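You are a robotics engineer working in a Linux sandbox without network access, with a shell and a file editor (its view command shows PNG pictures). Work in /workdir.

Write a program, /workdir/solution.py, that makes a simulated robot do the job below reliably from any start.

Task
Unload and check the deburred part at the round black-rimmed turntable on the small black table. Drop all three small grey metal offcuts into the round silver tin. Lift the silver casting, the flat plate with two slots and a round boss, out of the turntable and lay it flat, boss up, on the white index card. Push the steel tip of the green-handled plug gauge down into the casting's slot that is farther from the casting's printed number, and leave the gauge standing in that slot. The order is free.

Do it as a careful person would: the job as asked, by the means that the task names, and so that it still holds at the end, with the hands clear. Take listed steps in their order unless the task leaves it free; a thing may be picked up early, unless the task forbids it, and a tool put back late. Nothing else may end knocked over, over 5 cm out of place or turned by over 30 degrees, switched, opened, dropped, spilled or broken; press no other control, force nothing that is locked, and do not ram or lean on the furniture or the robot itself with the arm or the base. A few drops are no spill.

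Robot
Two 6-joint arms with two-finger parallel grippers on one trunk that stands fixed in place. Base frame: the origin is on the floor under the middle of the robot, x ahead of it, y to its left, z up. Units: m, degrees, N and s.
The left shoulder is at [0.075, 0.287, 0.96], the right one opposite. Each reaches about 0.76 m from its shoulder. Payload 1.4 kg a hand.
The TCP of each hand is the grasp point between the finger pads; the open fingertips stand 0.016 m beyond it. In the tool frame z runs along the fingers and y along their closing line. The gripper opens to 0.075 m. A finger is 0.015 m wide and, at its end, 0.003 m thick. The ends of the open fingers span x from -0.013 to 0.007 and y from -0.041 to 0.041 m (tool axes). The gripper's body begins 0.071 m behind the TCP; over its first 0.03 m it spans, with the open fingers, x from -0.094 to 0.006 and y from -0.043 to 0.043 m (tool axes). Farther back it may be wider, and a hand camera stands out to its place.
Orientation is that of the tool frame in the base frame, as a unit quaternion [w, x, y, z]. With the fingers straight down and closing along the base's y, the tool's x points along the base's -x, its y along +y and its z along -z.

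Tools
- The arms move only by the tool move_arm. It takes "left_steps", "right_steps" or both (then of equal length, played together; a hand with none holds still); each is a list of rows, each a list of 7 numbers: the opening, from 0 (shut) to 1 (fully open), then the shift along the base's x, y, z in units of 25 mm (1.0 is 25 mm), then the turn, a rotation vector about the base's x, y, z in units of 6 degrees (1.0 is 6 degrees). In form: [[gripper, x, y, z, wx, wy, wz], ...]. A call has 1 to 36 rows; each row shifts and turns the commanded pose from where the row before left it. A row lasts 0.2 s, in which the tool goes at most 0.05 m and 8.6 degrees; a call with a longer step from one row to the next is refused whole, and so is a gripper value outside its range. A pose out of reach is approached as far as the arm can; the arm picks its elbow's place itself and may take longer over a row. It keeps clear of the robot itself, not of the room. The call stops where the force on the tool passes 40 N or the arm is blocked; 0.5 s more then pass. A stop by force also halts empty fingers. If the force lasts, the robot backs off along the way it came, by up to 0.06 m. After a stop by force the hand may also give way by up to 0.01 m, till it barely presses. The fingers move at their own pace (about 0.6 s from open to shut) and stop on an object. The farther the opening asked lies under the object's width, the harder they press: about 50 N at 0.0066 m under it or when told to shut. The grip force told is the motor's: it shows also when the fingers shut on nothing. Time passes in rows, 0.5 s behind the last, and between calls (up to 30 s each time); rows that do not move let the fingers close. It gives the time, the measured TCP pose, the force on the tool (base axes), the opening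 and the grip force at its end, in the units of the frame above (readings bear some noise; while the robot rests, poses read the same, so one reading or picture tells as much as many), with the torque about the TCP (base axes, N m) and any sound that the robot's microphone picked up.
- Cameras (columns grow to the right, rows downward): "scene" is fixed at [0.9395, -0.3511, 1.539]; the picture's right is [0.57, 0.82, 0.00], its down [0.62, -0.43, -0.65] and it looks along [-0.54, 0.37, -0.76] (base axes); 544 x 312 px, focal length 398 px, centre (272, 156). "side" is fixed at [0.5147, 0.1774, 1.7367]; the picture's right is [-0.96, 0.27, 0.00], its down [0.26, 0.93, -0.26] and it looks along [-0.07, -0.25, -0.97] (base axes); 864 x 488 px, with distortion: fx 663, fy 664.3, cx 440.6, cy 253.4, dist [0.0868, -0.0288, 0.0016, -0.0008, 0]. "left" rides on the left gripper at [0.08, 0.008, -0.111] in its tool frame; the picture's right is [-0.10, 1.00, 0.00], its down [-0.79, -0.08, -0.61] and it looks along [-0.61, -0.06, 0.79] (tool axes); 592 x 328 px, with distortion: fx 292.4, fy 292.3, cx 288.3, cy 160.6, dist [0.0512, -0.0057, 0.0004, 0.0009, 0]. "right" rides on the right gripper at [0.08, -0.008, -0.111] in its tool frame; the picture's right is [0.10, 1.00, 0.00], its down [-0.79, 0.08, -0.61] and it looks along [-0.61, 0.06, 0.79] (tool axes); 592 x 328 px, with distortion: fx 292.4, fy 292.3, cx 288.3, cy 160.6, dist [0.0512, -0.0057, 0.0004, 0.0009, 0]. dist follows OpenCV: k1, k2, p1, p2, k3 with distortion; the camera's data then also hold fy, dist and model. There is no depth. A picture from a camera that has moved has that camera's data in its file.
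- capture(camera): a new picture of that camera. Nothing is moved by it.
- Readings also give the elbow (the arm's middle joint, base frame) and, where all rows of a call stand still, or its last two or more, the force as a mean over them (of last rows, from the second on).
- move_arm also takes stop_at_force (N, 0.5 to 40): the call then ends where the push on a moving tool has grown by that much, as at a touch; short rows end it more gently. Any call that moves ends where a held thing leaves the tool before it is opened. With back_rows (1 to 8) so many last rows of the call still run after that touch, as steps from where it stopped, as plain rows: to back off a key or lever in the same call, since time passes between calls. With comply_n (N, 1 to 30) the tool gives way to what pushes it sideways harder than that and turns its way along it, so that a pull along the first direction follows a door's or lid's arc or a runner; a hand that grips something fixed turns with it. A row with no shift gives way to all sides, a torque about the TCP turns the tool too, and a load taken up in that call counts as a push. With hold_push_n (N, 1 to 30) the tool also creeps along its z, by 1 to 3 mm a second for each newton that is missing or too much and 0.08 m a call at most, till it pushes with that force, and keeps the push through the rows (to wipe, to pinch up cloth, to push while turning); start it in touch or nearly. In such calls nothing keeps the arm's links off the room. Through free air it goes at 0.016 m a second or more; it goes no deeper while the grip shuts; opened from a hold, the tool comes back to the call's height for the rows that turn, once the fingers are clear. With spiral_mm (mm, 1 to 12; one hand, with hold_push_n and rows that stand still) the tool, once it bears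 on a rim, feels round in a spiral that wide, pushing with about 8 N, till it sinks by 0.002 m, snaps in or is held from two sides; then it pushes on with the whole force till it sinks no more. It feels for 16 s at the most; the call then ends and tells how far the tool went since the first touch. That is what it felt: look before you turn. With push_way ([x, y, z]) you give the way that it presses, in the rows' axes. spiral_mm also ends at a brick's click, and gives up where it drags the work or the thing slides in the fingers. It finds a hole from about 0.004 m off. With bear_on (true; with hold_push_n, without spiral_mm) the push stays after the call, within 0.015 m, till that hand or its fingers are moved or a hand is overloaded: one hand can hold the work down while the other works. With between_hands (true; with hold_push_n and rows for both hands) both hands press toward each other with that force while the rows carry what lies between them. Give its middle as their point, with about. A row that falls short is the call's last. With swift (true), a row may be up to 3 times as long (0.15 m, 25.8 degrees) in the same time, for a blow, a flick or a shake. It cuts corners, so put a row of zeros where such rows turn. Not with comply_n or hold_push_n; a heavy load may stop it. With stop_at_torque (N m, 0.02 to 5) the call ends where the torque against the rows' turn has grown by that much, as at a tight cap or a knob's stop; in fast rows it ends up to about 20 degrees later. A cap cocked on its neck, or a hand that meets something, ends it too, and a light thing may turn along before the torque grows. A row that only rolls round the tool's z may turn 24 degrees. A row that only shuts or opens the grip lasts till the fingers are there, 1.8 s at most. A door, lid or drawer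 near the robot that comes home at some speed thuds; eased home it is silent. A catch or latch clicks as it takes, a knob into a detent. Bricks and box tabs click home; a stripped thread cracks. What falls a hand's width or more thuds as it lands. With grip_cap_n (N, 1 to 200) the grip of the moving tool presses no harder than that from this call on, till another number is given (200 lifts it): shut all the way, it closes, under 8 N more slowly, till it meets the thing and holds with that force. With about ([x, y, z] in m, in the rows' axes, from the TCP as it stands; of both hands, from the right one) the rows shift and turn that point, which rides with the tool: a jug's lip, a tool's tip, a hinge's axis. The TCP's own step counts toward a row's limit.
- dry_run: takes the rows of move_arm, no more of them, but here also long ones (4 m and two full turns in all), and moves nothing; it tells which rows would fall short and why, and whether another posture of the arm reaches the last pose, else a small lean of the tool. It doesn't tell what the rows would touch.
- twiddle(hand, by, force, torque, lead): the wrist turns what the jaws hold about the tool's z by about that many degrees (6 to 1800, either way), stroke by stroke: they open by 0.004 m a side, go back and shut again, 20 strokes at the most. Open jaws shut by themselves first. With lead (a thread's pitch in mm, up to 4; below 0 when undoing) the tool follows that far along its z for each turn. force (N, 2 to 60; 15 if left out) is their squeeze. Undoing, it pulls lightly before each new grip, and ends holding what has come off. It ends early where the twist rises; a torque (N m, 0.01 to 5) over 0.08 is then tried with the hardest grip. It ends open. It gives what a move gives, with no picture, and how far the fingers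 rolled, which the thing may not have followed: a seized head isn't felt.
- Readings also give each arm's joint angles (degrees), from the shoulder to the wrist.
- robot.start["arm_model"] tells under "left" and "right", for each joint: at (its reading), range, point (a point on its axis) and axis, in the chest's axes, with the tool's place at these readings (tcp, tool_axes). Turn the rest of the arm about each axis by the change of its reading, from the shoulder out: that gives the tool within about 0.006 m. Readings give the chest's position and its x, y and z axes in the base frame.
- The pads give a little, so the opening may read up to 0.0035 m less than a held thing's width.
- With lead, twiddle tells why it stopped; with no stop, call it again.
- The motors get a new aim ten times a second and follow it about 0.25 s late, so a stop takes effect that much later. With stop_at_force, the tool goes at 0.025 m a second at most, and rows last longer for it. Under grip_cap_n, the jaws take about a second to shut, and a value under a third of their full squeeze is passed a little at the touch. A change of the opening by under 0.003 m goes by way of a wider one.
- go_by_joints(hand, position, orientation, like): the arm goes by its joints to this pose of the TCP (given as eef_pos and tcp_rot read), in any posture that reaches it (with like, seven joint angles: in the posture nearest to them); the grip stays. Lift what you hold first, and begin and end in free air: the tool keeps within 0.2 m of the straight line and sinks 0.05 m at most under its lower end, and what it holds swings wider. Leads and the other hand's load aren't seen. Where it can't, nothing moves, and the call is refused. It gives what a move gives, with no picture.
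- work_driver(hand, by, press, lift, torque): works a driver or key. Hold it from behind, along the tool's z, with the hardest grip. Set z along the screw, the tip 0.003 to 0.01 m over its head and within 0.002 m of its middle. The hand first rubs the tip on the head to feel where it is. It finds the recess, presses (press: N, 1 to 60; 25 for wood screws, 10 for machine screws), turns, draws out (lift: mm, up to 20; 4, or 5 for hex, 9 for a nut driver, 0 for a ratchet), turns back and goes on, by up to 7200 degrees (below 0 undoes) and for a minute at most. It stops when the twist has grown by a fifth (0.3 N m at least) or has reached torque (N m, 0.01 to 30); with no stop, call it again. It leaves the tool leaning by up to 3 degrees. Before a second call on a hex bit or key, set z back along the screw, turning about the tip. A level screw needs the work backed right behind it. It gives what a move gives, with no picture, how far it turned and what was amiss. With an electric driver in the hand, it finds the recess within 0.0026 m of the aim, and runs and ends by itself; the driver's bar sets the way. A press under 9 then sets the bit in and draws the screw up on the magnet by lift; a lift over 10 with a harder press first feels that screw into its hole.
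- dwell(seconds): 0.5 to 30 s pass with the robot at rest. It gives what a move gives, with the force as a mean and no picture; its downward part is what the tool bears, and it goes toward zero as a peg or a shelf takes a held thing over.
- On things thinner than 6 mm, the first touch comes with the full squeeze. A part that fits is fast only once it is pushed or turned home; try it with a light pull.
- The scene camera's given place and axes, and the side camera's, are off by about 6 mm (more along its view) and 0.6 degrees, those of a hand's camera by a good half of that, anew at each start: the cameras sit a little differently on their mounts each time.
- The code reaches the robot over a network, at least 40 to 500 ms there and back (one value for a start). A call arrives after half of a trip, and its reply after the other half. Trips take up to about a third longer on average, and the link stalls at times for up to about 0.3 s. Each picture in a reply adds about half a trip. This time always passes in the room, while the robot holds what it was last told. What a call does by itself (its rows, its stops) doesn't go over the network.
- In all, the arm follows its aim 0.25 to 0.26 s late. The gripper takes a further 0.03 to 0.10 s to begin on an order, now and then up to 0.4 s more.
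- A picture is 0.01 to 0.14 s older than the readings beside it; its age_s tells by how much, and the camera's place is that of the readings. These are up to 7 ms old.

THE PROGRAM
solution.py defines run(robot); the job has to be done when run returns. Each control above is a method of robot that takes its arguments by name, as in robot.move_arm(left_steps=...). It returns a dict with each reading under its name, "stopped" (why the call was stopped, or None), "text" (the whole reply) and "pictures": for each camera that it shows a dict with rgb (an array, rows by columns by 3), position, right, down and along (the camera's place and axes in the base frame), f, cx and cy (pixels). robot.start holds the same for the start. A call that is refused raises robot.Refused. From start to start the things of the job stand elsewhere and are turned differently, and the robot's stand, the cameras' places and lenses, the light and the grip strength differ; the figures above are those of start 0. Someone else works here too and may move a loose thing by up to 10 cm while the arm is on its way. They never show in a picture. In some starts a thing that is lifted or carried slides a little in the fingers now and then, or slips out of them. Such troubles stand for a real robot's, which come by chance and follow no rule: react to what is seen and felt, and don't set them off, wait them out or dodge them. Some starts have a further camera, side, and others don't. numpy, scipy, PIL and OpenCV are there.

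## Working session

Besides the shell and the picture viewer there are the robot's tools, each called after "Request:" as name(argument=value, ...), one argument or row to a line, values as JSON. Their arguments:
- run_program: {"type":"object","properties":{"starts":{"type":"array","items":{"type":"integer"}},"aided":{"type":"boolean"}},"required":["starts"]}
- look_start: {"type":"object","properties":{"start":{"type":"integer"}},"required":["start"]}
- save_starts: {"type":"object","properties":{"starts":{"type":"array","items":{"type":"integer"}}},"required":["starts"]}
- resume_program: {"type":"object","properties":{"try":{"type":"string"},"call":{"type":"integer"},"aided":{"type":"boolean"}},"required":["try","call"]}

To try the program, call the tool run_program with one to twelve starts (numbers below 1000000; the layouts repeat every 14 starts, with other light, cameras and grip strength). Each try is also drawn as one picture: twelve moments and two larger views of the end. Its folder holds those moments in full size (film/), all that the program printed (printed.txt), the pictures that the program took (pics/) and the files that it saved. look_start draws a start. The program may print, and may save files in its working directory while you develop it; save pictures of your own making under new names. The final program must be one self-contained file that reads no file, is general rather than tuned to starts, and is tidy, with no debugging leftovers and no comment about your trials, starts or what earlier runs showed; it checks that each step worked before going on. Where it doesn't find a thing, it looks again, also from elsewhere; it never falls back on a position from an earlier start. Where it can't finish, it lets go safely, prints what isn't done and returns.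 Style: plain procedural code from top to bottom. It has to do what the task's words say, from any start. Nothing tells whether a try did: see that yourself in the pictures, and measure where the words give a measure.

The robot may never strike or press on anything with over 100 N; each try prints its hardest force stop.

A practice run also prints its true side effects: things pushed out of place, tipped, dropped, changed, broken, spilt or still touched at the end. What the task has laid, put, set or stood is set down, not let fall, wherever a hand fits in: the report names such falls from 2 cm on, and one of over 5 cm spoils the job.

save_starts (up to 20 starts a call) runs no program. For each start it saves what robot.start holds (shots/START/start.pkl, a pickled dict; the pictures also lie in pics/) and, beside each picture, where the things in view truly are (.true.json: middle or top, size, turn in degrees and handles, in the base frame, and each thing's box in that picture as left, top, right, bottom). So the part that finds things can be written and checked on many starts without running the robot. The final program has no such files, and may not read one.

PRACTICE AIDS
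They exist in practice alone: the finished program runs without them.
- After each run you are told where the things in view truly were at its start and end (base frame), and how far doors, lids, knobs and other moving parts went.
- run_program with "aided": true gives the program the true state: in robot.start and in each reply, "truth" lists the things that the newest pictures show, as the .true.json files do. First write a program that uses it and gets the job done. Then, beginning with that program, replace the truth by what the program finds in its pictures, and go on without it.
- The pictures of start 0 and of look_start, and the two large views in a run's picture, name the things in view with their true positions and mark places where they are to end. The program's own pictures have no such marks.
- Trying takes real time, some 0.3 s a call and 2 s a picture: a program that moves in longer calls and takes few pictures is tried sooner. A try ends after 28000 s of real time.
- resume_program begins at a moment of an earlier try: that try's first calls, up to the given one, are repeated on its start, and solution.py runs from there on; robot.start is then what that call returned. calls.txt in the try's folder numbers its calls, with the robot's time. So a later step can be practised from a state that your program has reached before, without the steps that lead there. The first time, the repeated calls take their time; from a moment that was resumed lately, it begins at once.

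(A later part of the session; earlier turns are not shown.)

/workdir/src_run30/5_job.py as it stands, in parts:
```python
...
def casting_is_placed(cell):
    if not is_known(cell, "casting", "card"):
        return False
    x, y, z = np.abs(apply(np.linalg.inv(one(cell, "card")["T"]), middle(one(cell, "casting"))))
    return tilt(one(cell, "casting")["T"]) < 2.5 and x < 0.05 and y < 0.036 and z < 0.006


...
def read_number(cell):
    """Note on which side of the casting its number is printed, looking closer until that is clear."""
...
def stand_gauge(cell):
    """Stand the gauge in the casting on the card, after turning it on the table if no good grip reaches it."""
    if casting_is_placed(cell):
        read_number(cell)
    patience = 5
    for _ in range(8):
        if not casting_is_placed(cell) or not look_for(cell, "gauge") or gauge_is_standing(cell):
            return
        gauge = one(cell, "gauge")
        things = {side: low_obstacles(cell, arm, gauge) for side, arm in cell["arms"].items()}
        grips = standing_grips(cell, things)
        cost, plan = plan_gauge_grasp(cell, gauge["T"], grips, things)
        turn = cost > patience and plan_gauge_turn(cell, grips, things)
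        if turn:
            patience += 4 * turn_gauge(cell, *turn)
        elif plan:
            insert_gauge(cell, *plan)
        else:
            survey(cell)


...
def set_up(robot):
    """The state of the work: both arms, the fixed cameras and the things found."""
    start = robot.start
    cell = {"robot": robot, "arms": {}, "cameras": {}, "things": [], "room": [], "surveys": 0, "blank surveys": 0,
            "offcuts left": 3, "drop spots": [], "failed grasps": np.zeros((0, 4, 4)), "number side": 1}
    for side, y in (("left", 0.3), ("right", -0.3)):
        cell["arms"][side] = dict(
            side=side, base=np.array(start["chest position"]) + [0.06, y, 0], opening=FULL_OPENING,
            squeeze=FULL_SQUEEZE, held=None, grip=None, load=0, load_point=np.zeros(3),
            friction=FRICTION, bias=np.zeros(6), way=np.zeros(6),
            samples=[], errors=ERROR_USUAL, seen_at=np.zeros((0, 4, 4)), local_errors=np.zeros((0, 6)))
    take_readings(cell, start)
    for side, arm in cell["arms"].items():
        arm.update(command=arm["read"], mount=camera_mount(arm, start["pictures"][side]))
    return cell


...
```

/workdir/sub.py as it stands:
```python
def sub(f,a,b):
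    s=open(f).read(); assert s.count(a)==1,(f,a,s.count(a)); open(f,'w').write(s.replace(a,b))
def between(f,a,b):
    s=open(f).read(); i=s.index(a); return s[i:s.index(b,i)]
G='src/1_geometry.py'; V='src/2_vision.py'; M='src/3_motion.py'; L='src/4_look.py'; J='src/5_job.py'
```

```bash
cd /workdir && for d in runs/02[89]_* runs/030_*; do echo -n "${d#runs/} "; grep -E " ink |number side" $d/dbg.txt | awk '{ if($2=="ink") printf "%s%s ", ($3=="1"?$1:"/"), $4; else printf "=> %s ", $4}'; echo; done
```

```text
028_start19 [137]0.059 [137]0.066 [143]0.035 /0.004 [143]0.063 => 1.0 
028_start28 [127]0.041 [133]0.049 /0.001 => 1.0 
028_start29 [128]0.059 /0.000 [134]0.073 /0.001 => 1.0 
028_start30 [125]0.035 /0.001 [131]0.056 /0.001 => 1.0 
028_start32 [131]0.050 [137]0.076 /0.001 => 1.0 
028_start33 [135]0.046 /0.001 [141]0.057 /0.001 => 1.0 
028_start34 [155]0.040 [161]0.028 /0.002 => 1.0 
028_start36 [160]0.042 [160]0.094 [166]0.063 /0.001 [166]0.102 => 1.0 
029_start121314 [135]0.060 /0.003 [135]0.051 => 1.0 
029_start1234 [134]0.028 [140]0.038 /0.001 => 1.0 
029_start151617 [123]0.045 [123]0.033 [123]0.075 [129]0.045 /0.001 [129]0.076 /0.001 => 1.0 
029_start181920 [206]0.041 [206]0.031 [206]0.051 [212]0.040 /0.001 => 1.0 [350]0.055 /0.001 => 1.0 [399]0.056 /0.001 => 1.0 
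029_start37 [122]0.058 [128]0.105 /0.001 => 1.0 
029_start38 [128]0.054 /0.001 [134]0.066 /0.001 => 1.0 
029_start39 [134]0.032 [134]0.056 /0.009 [134]0.066 => 1.0 
029_start40 [160]0.023 /0.003 [160]0.058 => 1.0 
029_start41 [177]0.044 /0.002 => 1.0 
029_start5678 [134]0.047 [134]0.090 [140]0.084 /0.001 => 1.0 
029_start777775 [122]0.110 /0.002 /0.001 [137]0.109 /0.001 => 1.0 
029_start91011 [166]0.041 [172]0.043 /0.001 => 1.0 
030_start13 [162]0.036 /0.002 => 1.0 
030_start181920 [122]0.040 [127]0.048 /0.001 => 1.0 
030_start32 [143]0.042 [148]0.074 /0.001 => 1.0 
030_start42 /0.001 [128]0.041 /0.001 => 1.0 
030_start43 [171]0.057 /0.000 [176]0.076 /0.001 => 1.0 
030_start45 [112]0.028 [117]0.064 /0.001 => 1.0 
030_start48 [138]0.028 [143]0.035 /0.001 => 1.0 
030_start49 [129]0.059 /0.002 => 1.0 
030_start51 [149]0.041 [154]0.099 /0.001 => 1.0 
030_start52 [120]0.065 [125]0.090 /0.001 => 1.0 
030_start54 [113]0.045 [118]0.093 /0.001 => 1.0 
030_start55 /0.001 /0.001 /0.001 [206]0.057 /0.001 => 1.0 
```

```bash
cd /workdir && sed -n 1,178p src/1_geometry.py
```

```text
"""Unload the deburring turntable: offcuts into the tin, casting onto the card, gauge into its slot.

Everything on the table is found by fitting the edges of simple solid models to the pictures.
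The same fit tells where a hand truly is, which corrects the arms' readings. Grasps and paths
are chosen by reach and clearance, and every step is checked and repeated if it failed.
Poses are 4 x 4 matrices in the base frame, in metres; the models are written in millimetres.
"""
from contextlib import suppress
from functools import lru_cache
from itertools import product

import cv2
import numpy as np
from scipy.linalg import block_diag
from scipy.spatial import ConvexHull
from scipy.spatial.transform import Rotation

UP = np.array([0.0, 0.0, 1.0])
TABLE_HEIGHT = 0.74
FULL_OPENING = 0.075
FULL_SQUEEZE = 200


# ---------------------------------------------------------------- poses

def unit(v):
    return v / np.maximum(np.linalg.norm(v, axis=-1, keepdims=True), 1e-12)


def pose(place=(0, 0, 0), axes=np.eye(3)):
    T = np.eye(4)
    T[:3, :3], T[:3, 3] = axes, place
    return T


def turned(axis, degrees):
    i, j = dict(x=(1, 2), y=(2, 0), z=(0, 1))[axis]
    T, cos, sin = np.eye(4), np.cos(np.radians(degrees)), np.sin(np.radians(degrees))
    T[i, i], T[i, j], T[j, i], T[j, j] = cos, -sin, sin, cos
    return T


def flat_pose(x, y, z, yaw):
    return pose((x, y, z)) @ turned("z", yaw)


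def raised(T, height):
    return pose(UP * height) @ T


def apply(T, points):
    return np.asarray(points, float) @ T[:3, :3].T + T[:3, 3]


def nudge(T, step, about=None):
    """T moved by a step: a shift and a rotation vector about a point (T's origin by default)."""
    about = T[:3, 3] if about is None else about
    turn = Rotation.from_rotvec(step[3:]).as_matrix()
    return pose(about + turn @ (T[:3, 3] - about) + step[:3], turn @ T[:3, :3])


def step_between(start, end, about=None):
    """The step that nudges start to end."""
    about = start[:3, 3] if about is None else about
    motion = end @ np.linalg.inv(start)
    return np.r_[apply(motion, about) - about, Rotation.from_matrix(motion[:3, :3]).as_rotvec()]


def distance(first, second):
    return np.linalg.norm(first[:3, 3] - second[:3, 3])


def heading(vector):
    return np.degrees(np.arctan2(vector[1], vector[0]))


def tilt(T):
    return np.degrees(np.arccos(np.clip(T[2, 2], -1, 1)))


def spread(shift, turn, rise=None, lean=None):
    """Standard deviations of a step, from millimetres and degrees."""
    rise, lean = shift if rise is None else rise, turn if lean is None else lean
    return np.r_[np.array([shift, shift, rise]) / 1000, np.radians([lean, lean, turn])]


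def hand_pose(azimuth, lean):
    """Fingers leaning toward the azimuth, camera underneath; a negative lean has the camera on top."""
    return turned("z", azimuth) @ turned("y", 180 - lean)


# ---------------------------------------------------------------- models
# An edge is a row: start, end, the normals of its two faces, whether it is sharp (otherwise it
# shows only as a silhouette), and its cue.

ANY, BRIGHT_INSIDE, DARK_INSIDE, GREEN = 0, 1, -1, 2


def circle(x, y, radius, corners=36):
    angles = np.arange(corners) * 2 * np.pi / corners
    return np.c_[x + radius * np.cos(angles), y + radius * np.sin(angles)]


def rectangle(x, y, length, width, yaw=0):
    corners = np.array([[-1, -1], [1, -1], [1, 1], [-1, 1]]) * [length / 2, width / 2]
    return corners @ turned("z", yaw)[:2, :2].T + [x, y]


def rounded(corners):
    """The outline through corners given as x, y and radius."""
    corners, outline = np.array(corners, float), []
    for before, corner, after in zip(np.roll(corners, 1, 0), corners, np.roll(corners, -1, 0)):
        u, v = unit(before[:2] - corner[:2]), unit(after[:2] - corner[:2])
        half = np.arccos(u @ v) / 2
        middle = corner[:2] + unit(u + v) * corner[2] / np.sin(half)
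        first, last = (corner[:2] + w * corner[2] / np.tan(half) - middle for w in (u, v))
        outline += [middle + corner[2] * unit(first + k * (last - first)) for k in np.linspace(0, 1, 5)]
    return np.array(outline)


def at_height(outline, z):
    return np.c_[outline, np.full(len(outline), float(z))]


def prism(outline, bottom, top):
    return np.r_[at_height(outline, bottom), at_height(outline, top)]


def marking(outline, z, cue=ANY):
    points = at_height(outline, z)
    return np.c_[points, np.roll(points, -1, 0), np.tile([*UP, *UP, 1, cue], (len(points), 1))]


def walls(outline, bottom, top, top_outline=None, foot=True, cue=ANY):
    low, high = at_height(outline, bottom), at_height(outline if top_outline is None else top_outline, top)
    normals = unit(np.cross(np.roll(low, -1, 0) - low, high - low))
    previous, ones = np.roll(normals, 1, 0), np.ones((len(low), 1))
    edges = [np.c_[high, np.roll(high, -1, 0), normals, ones * UP, ones, ones * cue],
             np.c_[low, high, normals, previous, (normals * previous).sum(1) < 0.8, ones * cue]]
    if foot:
        edges.append(np.c_[low, np.roll(low, -1, 0), normals, -ones * UP, ones, ones * cue])
    return np.vstack(edges)


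def solid(corners):
    planes = ConvexHull(corners).equations
    middle = (corners.min(0) + corners.max(0)) / 2
    return dict(corners=corners, middle=middle, radius=np.linalg.norm(corners - middle, axis=1).max(),
                planes=planes[np.unique(planes.round(3), axis=0, return_index=True)[1]])


def model(edges, hulls):
    edges = np.vstack(edges + [np.zeros((0, 14))])
    edges[:, :6] /= 1000
    return dict(edges=edges, solids=[solid(np.array(corners, float) / 1000) for corners in hulls])


def surface_points(solids, spacing):
    points = []
    for part in solids:
        for a, b, c in part["corners"][ConvexHull(part["corners"]).simplices]:
            n = int(max(np.linalg.norm([a - b, b - c, c - a], axis=1)) / spacing) + 1
            i, j = np.triu_indices(n + 1)
            points.append(a + np.outer(i, b - a) / n + np.outer(n - j, c - a) / n)
    points = np.vstack([part["corners"] for part in solids] + points)
    return points[np.unique((points / spacing).round(), axis=0, return_index=True)[1]]


def along_edges(edges, spacing):
    """Evenly spaced points on edges: their places, directions and cues."""
    runs = edges[:, 3:6] - edges[:, :3]
    ends = np.r_[0, np.cumsum(np.linalg.norm(runs, axis=1))]
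    marks = np.arange(spacing / 2, ends[-1], spacing)
    k = np.searchsorted(ends, marks) - 1
    directions = unit(runs[k])
    return edges[k, :3] + directions * (marks - ends[k])[:, None], directions, edges[k, 13]
```

```bash
cd /workdir && cat > /tmp/e.py <<'EOF'
from sub import *
sub(J,'''    if casting_is_placed(cell):
        read_number(cell)
    patience = 5
    for _ in range(8):
''','''    if casting_is_placed(cell) and not cell["number side"]:
        read_number(cell)
    patience = 5
    for _ in range(8 if cell["number side"] else 0):
''')
sub(J,'"number side": 1}','"number side": 0}')
EOF
PYTHONPATH=. python3 /tmp/e.py; cat t28.py; for d in runs/01[5-9]_* runs/02[0-9]_* runs/030_*; do [ -f $d/dbg.txt ] && grep -E "MISSING (offcut|gauge|tin|card|casting) -?0.0" $d/dbg.txt | head -1 | sed "s|^|${d#runs/} |; s/  */ /g" | cut -c1-110; done
```

```text
from dev import *
rng=np.random.default_rng(int(sys.argv[1]))
for s in range(int(sys.argv[1]),14,2):
    cell=fake_cell(s,True); O=all_of(cell,'offcut'); out=[]
    for k in range(8):
        o=O[k%3]; T0=o['T']
        while k>=3:
            a=rng.uniform(0,6.28); o['T']=flat_pose(*(T0[:2,3]+rng.uniform(.03,.1)*np.array([np.cos(a),np.sin(a)])),.744,rng.uniform(0,360)); p=apply(o['T'],SURFACES['offcut'])
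            if inside_table(one(cell,'table'),p).min()>.003 and depth_outside(p[p[:,2]>.746],others(cell,o)).min()>.004: break
        t=time.time(); r=plan_offcut_grasp(cell,o)
        if r: rel=(heading(r[1][:3,1])-heading(o['T'][:3,1])+45)%180-45; out.append('%s%d/%.0f/l%.0f/s%.0f'%(r[0]['side'][0],r[2]*1e3,rel,np.degrees(np.arcsin(-r[1][2,0])),np.degrees(np.arcsin(r[1][2,1]))))
        else: out.append('NONE%s y%.0f'%(((middle(o)-one(cell,'table')['T'][:3,3])[:2]*1e3).round(),heading(o['T'][:3,0])))
        o['T']=T0
    print(s,*out,flush=True)
015_start0 [223] MISSING gauge -0.09/49 err[-29.1 -6.2 21.1] yaw 116/-146.0 tilt 0.4/90
015_start13 [99] MISSING casting -0.02/781 err[14. 43.4 25.7] yaw -135/-128.0 tilt 2.6/7
015_start3 [55] MISSING offcut -0.01/37 err[-13.3 30.1 -0.1] yaw 124/114.0 tilt 0.0/0
017_start0 [177] MISSING tin -0.06/195 err[ 24.7 -24.5 -0.4] yaw -1/-126.0 tilt 0.2/0
017_start11 [133] MISSING casting 0.04/551 err[ 57.2 156.7 59.3] yaw -134/-123.0 tilt 6.0/19
017_start12 [33] MISSING offcut 0.02/49 err[-14.4 49.4 -0. ] yaw -33/-135.0 tilt 0.0/0
019_start14 [931] MISSING casting 0.07/402 err[ 23.6 -15.2 26.8] yaw -138/-125.0 tilt 2.3/43
019_start20 [17] MISSING offcut -0.04/46 err[-22.6 53.5 -0.1] yaw 94/85.0 tilt 0.0/0
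019_start23 [35] MISSING offcut -0.00/52 err[22.1 62.7 -0.1] yaw 139/130.0 tilt 0.0/0
019_start24 [44] MISSING card -0.00/133 err[-462.6 48.4 739.4] yaw 95/-180.0 tilt 0.1/0
019_start25 [17] MISSING offcut -0.02/45 err[ 0.8 -31.2 -0.1] yaw 136/129.0 tilt 0.0/0
023_start20 [17] MISSING offcut -0.04/46 err[-21.8 -23.2 -0.1] yaw 94/104.0 tilt 0.0/0
023_start24 [17] MISSING offcut 0.05/43 err[-44.4 28.7 -0.1] yaw 162/150.0 tilt 0.0/0
025_start19 [57] MISSING tin -0.02/241 err[ -3.3 -51.6 0.3] yaw -2/-137.0 tilt 0.2/0
025_start26 [51] MISSING offcut 0.03/49 err[-63.8 25. -0.1] yaw -133/-134.0 tilt 0.0/0
028_start19 [49] MISSING offcut 0.00/43 
028_start32 [202] MISSING gauge 0.02/184 
028_start36 [17] MISSING offcut -0.02/46 
029_start181920 [317] MISSING gauge 0.03/235 
029_start40 [55] MISSING offcut 0.02/43 
030_start32 [48] MISSING offcut 0.00/47 
030_start45 [148] MISSING gauge -0.01/94 
030_start48 [32] MISSING offcut -0.01/47 
030_start51 [28] MISSING tin 0.02/10 
030_start55 [33] MISSING offcut 0.02/38 
```

```bash
cd /workdir && ls && cat build.sh && wc -l src/*.py && cat src/1_geometry.py
```

```text
P.json
build.sh
calib.py
data.py
dev.py
eng.py
ev.sh
ex
fake.py
fing.py
kin.py
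lg.sh
lib0.py
mkres.py
mkx.py
models.py
ov.py
pics
runs
shots
solution.py
src
src_ctx3
src_run15
src_run17
src_run19
src_run24
src_run30
start0
sub.py
t1.py
t10.py
t11.py
t12.py
t13.py
t14.py
t15.py
t16.py
t17.py
t18.py
t19.py
t2.py
t20.py
t21.py
t22.py
t23.py
t24.py
t25.py
t26.py
t27.py
t28.py
t29.py
t3.py
t30.py
t31.py
t32.py
t33.py
t34.py
t35.py
t36.py
t37.py
t38.py
t39.py
t4.py
t40.py
t41.py
t42.py
t5.py
t6.py
t7.py
t8.py
t9.py
tools.py
v
#!/bin/bash
# build.sh            -> final solution.py
# build.sh "dict(verbose=1)" [experiment.py] -> with debug hooks
cd /workdir; cat src/[0-9]_*.py > solution.py
if [ -n "$1" ]; then echo -e "\n\nOPT=$1" >> solution.py; cat src/debug.py >> solution.py; [ -n "$2" ] && cat "$2" >> solution.py; fi
python3 -m py_compile solution.py && wc -l solution.py; rm -rf __pycache__
   321 src/1_geometry.py
   245 src/2_vision.py
   378 src/3_motion.py
   311 src/4_look.py
   724 src/5_job.py
   122 src/debug.py
  2101 total
"""Unload the deburring turntable: offcuts into the tin, casting onto the card, gauge into its slot.

Everything on the table is found by fitting the edges of simple solid models to the pictures.
The same fit tells where a hand truly is, which corrects the arms' readings. Grasps and paths
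are chosen by reach and clearance, and every step is checked and repeated if it failed.
Poses are 4 x 4 matrices in the base frame, in metres; the models are written in millimetres.
"""
from contextlib import suppress
from functools import lru_cache
from itertools import product

import cv2
import numpy as np
from scipy.linalg import block_diag
from scipy.spatial import ConvexHull
from scipy.spatial.transform import Rotation

UP = np.array([0.0, 0.0, 1.0])
TABLE_HEIGHT = 0.74
FULL_OPENING = 0.075
FULL_SQUEEZE = 200


# ---------------------------------------------------------------- poses

def unit(v):
    return v / np.maximum(np.linalg.norm(v, axis=-1, keepdims=True), 1e-12)


def pose(place=(0, 0, 0), axes=np.eye(3)):
    T = np.eye(4)
    T[:3, :3], T[:3, 3] = axes, place
    return T


def turned(axis, degrees):
    i, j = dict(x=(1, 2), y=(2, 0), z=(0, 1))[axis]
    T, cos, sin = np.eye(4), np.cos(np.radians(degrees)), np.sin(np.radians(degrees))
    T[i, i], T[i, j], T[j, i], T[j, j] = cos, -sin, sin, cos
    return T


def flat_pose(x, y, z, yaw):
    return pose((x, y, z)) @ turned("z", yaw)


def raised(T, height):
    return pose(UP * height) @ T


def apply(T, points):
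    return np.asarray(points, float) @ T[:3, :3].T + T[:3, 3]


def nudge(T, step, about=None):
    """T moved by a step: a shift and a rotation vector about a point (T's origin by default)."""
    about = T[:3, 3] if about is None else about
    turn = Rotation.from_rotvec(step[3:]).as_matrix()
    return pose(about + turn @ (T[:3, 3] - about) + step[:3], turn @ T[:3, :3])


def step_between(start, end, about=None):
    """The step that nudges start to end."""
    about = start[:3, 3] if about is None else about
    motion = end @ np.linalg.inv(start)
    return np.r_[apply(motion, about) - about, Rotation.from_matrix(motion[:3, :3]).as_rotvec()]


def distance(first, second):
    return np.linalg.norm(first[:3, 3] - second[:3, 3])


def heading(vector):
    return np.degrees(np.arctan2(vector[1], vector[0]))


def tilt(T):
    return np.degrees(np.arccos(np.clip(T[2, 2], -1, 1)))


def spread(shift, turn, rise=None, lean=None):
    """Standard deviations of a step, from millimetres and degrees."""
    rise, lean = shift if rise is None else rise, turn if lean is None else lean
    return np.r_[np.array([shift, shift, rise]) / 1000, np.radians([lean, lean, turn])]


def hand_pose(azimuth, lean):
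    """Fingers leaning toward the azimuth, camera underneath; a negative lean has the camera on top."""
    return turned("z", azimuth) @ turned("y", 180 - lean)


# ---------------------------------------------------------------- models
# An edge is a row: start, end, the normals of its two faces, whether it is sharp (otherwise it
# shows only as a silhouette), and its cue.

ANY, BRIGHT_INSIDE, DARK_INSIDE, GREEN = 0, 1, -1, 2


def circle(x, y, radius, corners=36):
    angles = np.arange(corners) * 2 * np.pi / corners
    return np.c_[x + radius * np.cos(angles), y + radius * np.sin(angles)]


def rectangle(x, y, length, width, yaw=0):
    corners = np.array([[-1, -1], [1, -1], [1, 1], [-1, 1]]) * [length / 2, width / 2]
    return corners @ turned("z", yaw)[:2, :2].T + [x, y]


def rounded(corners):
    """The outline through corners given as x, y and radius."""
    corners, outline = np.array(corners, float), []
    for before, corner, after in zip(np.roll(corners, 1, 0), corners, np.roll(corners, -1, 0)):
        u, v = unit(before[:2] - corner[:2]), unit(after[:2] - corner[:2])
        half = np.arccos(u @ v) / 2
        middle = corner[:2] + unit(u + v) * corner[2] / np.sin(half)
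        first, last = (corner[:2] + w * corner[2] / np.tan(half) - middle for w in (u, v))
        outline += [middle + corner[2] * unit(first + k * (last - first)) for k in np.linspace(0, 1, 5)]
    return np.array(outline)


def at_height(outline, z):
    return np.c_[outline, np.full(len(outline), float(z))]


def prism(outline, bottom, top):
    return np.r_[at_height(outline, bottom), at_height(outline, top)]


def marking(outline, z, cue=ANY):
    points = at_height(outline, z)
    return np.c_[points, np.roll(points, -1, 0), np.tile([*UP, *UP, 1, cue], (len(points), 1))]


def walls(outline, bottom, top, top_outline=None, foot=True, cue=ANY):
    low, high = at_height(outline, bottom), at_height(outline if top_outline is None else top_outline, top)
    normals = unit(np.cross(np.roll(low, -1, 0) - low, high - low))
    previous, ones = np.roll(normals, 1, 0), np.ones((len(low), 1))
    edges = [np.c_[high, np.roll(high, -1, 0), normals, ones * UP, ones, ones * cue],
             np.c_[low, high, normals, previous, (normals * previous).sum(1) < 0.8, ones * cue]]
    if foot:
        edges.append(np.c_[low, np.roll(low, -1, 0), normals, -ones * UP, ones, ones * cue])
    return np.vstack(edges)


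def solid(corners):
    planes = ConvexHull(corners).equations
    middle = (corners.min(0) + corners.max(0)) / 2
    return dict(corners=corners, middle=middle, radius=np.linalg.norm(corners - middle, axis=1).max(),
                planes=planes[np.unique(planes.round(3), axis=0, return_index=True)[1]])


def model(edges, hulls):
    edges = np.vstack(edges + [np.zeros((0, 14))])
    edges[:, :6] /= 1000
    return dict(edges=edges, solids=[solid(np.array(corners, float) / 1000) for corners in hulls])


def surface_points(solids, spacing):
    points = []
    for part in solids:
        for a, b, c in part["corners"][ConvexHull(part["corners"]).simplices]:
            n = int(max(np.linalg.norm([a - b, b - c, c - a], axis=1)) / spacing) + 1
            i, j = np.triu_indices(n + 1)
            points.append(a + np.outer(i, b - a) / n + np.outer(n - j, c - a) / n)
    points = np.vstack([part["corners"] for part in solids] + points)
    return points[np.unique((points / spacing).round(), axis=0, return_index=True)[1]]


def along_edges(edges, spacing):
    """Evenly spaced points on edges: their places, directions and cues."""
    runs = edges[:, 3:6] - edges[:, :3]
    ends = np.r_[0, np.cumsum(np.linalg.norm(runs, axis=1))]
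    marks = np.arange(spacing / 2, ends[-1], spacing)
    k = np.searchsorted(ends, marks) - 1
    directions = unit(runs[k])
    return edges[k, :3] + directions * (marks - ends[k])[:, None], directions, edges[k, 13]


def table_model():
    """The table with what is fixed to it; the origin is on its top, on the turntable's axis."""
    blocks = [(TABLE_TOP, -25, 0),
              (rectangle(35.7, -169.3, 155, 58.2, -78.4), 0, 8.6),    # belt guard
              (circle(0, 0, 96.8), 0, 48.5),                          # turntable
              (circle(61.5, -298.5, 48), 32.2, 38.4),                 # motor flange
              (circle(-155.5, -348.8, 6.1, 16), 0, 8),                # bolts
              (circle(-181.4, 68.2, 6.1, 16), 0, 8),
              (circle(-11.6, -295.9, 8.4, 16), 0, 14.5),              # cable gland
              (rectangle(109.2, -59.1, 20.8, 40.4, 4.2), 0, 56.5)]    # sensor
    cap = (circle(61.5, -298.5, 32.2), 38.4, 62.5)
    motor_base = prism(circle(61.5, -298.5, 44, 12), 0, 32)
    cable = np.r_[prism(circle(-11.6, -295.9, 5, 6), 14, 45), prism(circle(30, -298, 5, 6), 45, 62)]
    far_bolt = prism(circle(124, 38, 12, 8), 0, 8)
    return model([walls(*block) for block in blocks] + [walls(*cap, foot=False)],
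                 [prism(*block) for block in blocks + [cap]] + [motor_base, cable, far_bolt])


def casting_model():
    """The origin is under the plate's middle, and x points to the boss."""
    body = [(83.6, -49.7, 14.8), (83.6, 49.7, 14.8), (-70, 49.7, 3), (-60.1, -49.7, 5)]
    tab = [(-84.6, 49.7, 12.7), (-84.6, 18.5, 12.7), (-65.8, 6.9, 3)]
    outline, thickness = rounded(body[:2] + tab + body[3:]), PLATE * 1000
    slots = [rounded([(-53, y - 6.5, 4.4), (1.2, y - 6.5, 6.4), (1.2, y + 6.5, 6.4), (-53, y + 6.5, 4.4)])
             for y in (-20, 20)]
    return model([walls(outline, 0, thickness), marking(circle(48.3, 0.4, 9), 45, DARK_INSIDE),
                  walls(circle(48.3, 0.4, 20.6), thickness + 3, 45, circle(48.3, 0.4, 19.5), foot=False)]
                 + [marking(slot, thickness, DARK_INSIDE) for slot in slots],
                 [prism(rounded(body), 0, thickness), prism(outline[10:25], 0, thickness),
                  prism(circle(48.3, 0.4, 20, 18), thickness, 45)])


def tin_model():
    rings = [at_height(circle(0, 0, radius, 16), z) for radius, z in ((42, 0), (40, 0), (45.4, 49.5), (43.4, 49.5))]
    outside = walls(circle(0, 0, 42.1), 0, 49.5, circle(0, 0, 45.2), foot=False)
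    return model([outside, marking(circle(0, 0, 43.2), 49.5)],
                 [np.vstack([ring[[k - 2, k - 1, k]] for ring in rings]) for k in range(16)])


def gauge_model():
    """The origin is at the end of the steel tip, and z points along the handle."""
    return model([walls(circle(0, 0, 6.1, 24), 0, 29.5), walls(circle(0, 0, 7.6, 24), 29.5, 85, cue=GREEN)],
                 [prism(circle(0, 0, 6.1, 12), 0, 29.5), prism(circle(0, 0, 7.3, 12), 29.5, 85)])


def finger_outline():
    """The open fingers as their own camera sees them, in the tool frame."""
    line = np.array([(-66, 0, -55.3), (-40, 0, -34.8), (-6.8, 0, 14.4), (6.9, 0, 14.4), (6.9, 2.6, 14.4),
                     (6.9, 6.7, -10.1), (6.9, 12.9, -26.1), (6.9, 21.4, -46.1)]) + [0, FULL_OPENING * 500, 0]
    facing = np.tile([1, 0, 0, 1, 0, 0, 1, ANY], (len(line) - 1, 1))
    return model([np.c_[line[:-1] * [1, side, 1], line[1:] * [1, side, 1], facing] for side in (1, -1)], [])


@lru_cache(maxsize=None)
def hand_model(opening_mm):
    """Two pieces of each finger, the body, the wrist and the camera on its stalk, in the tool frame."""
    end = [(7, 0, 15), (7, 3, 15), (-7, 0, 16), (-7, 3, 16)]
    waist = [(7, 0, -10), (7, 7, -10), (-34, 1, -10), (-34, 7, -10)]
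    root = [(7, 0, -60), (7, 27, -58), (-72, 2, -42), (-91, 2, -54), (-91, 20, -60), (-91, 2, -60)]
    half = opening_mm / 2
    hulls = [(np.array(part) + [0, half, 0]) * [1, side, 1] for part in (end + waist, waist + root) for side in (1, -1)]
    hulls += [prism(rectangle(-44, 0, 100, 2 * max(half + 28, 48)), -100, -62),
              prism(circle(-46, 0, 36, 8), -205, -100),
              prism(rectangle(28, 0, 90, 24), -120, -104),
              apply(pose((85, 0, -117)) @ turned("y", -38), prism(rectangle(0, 0, 26, 42), -15, 13))]
    hand = model([], hulls)
    hand["points"] = np.r_[surface_points(hand["solids"][:2], 0.005), surface_points(hand["solids"][2:], 0.014)]
    return hand


TABLE_TOP = np.array([(-205.7, 92.3), (-176.9, -374.8), (119.1, -355.9), (152, 115.1)])
PLATE = 0.015
BOSS = np.array([0.0483, 0.0004, 0.030])
SLOT = np.array([-0.026, 0.020, PLATE])
HANDLE_MIDDLE = 0.057
OFFCUT_OUTLINE = np.array([(-11.3, -7), (11.3, -7), (7.4, 7), (-7.4, 7)])
MODELS = dict(table=table_model(), casting=casting_model(), tin=tin_model(), gauge=gauge_model(),
              card=model([marking(rectangle(0, 0, 127, 76), 2, BRIGHT_INSIDE)], []),
              air=model([], [prism(TABLE_TOP, 0, 50)]),
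              offcut=model([walls(OFFCUT_OUTLINE, -4, 4)], [prism(OFFCUT_OUTLINE, -4, 4)]))
SURFACES = {kind: surface_points(MODELS[kind]["solids"], 0.007) for kind in ("casting", "tin", "gauge", "offcut")}
SURFACES["card"] = along_edges(MODELS["card"]["edges"], 0.007)[0]


def new_thing(kind, T):
    return dict(kind=kind, model=MODELS[kind], T=T, sure=True)


def all_of(cell, kind):
    return [thing for thing in cell["things"] if thing["kind"] == kind]


def one(cell, kind):
    return next(iter(all_of(cell, kind)), None)


def others(cell, *things):
    return [other for other in cell["things"] if not any(other is thing for thing in things)]


def is_held(cell, thing):
    return any(arm["held"] is thing for arm in cell["arms"].values())


def depth_outside(points, things, within=0.05):
    """How far each point is from the nearest solid; negative inside."""
    gaps = np.full(len(points), within)
    for thing in things:
        local = apply(np.linalg.inv(thing["T"]), points)
        low, high = local.min(0) - within, local.max(0) + within
        for part in thing["model"]["solids"]:
            if np.linalg.norm(np.clip(part["middle"], low, high) - part["middle"]) < part["radius"]:
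                gaps = np.minimum(gaps, (local @ part["planes"][:, :3].T + part["planes"][:, 3]).max(1))
    return gaps


def hidden(points, eye, things):
    """Whether a solid lies between each point and the eye."""
    covered = np.zeros(len(points), bool)
    for thing in things:
        inverse = np.linalg.inv(thing["T"])
        local, source = apply(inverse, points), apply(inverse, eye)
        lines = unit(local - source)
        for part in thing["model"]["solids"]:
            to_middle = part["middle"] - source
            near = to_middle @ to_middle - (lines @ to_middle) ** 2 < part["radius"] ** 2
            if near.any():
                normals, offsets = part["planes"][:, :3], part["planes"][:, 3] + 0.0012
                start = local[near] @ normals.T + offsets
                change = normals @ source + offsets - start
                cross = -start / np.where(np.abs(change) < 1e-12, 1e-12, change)
                enter, leave = np.where(change < 0, cross, 0).max(1), np.where(change >= 0, cross, 1).min(1)
                covered[near] |= np.maximum(enter, 0) < np.minimum(leave, 1)
    return covered


def inside_table(table, points):
    """How far points lie inside the edge of the table's top."""
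    sides = table["model"]["solids"][0]["planes"]
    sides = sides[np.abs(sides[:, 2]) < 0.5]
    return -(apply(np.linalg.inv(table["T"]), points) @ sides[:, :3].T + sides[:, 3]).max(-1)
```

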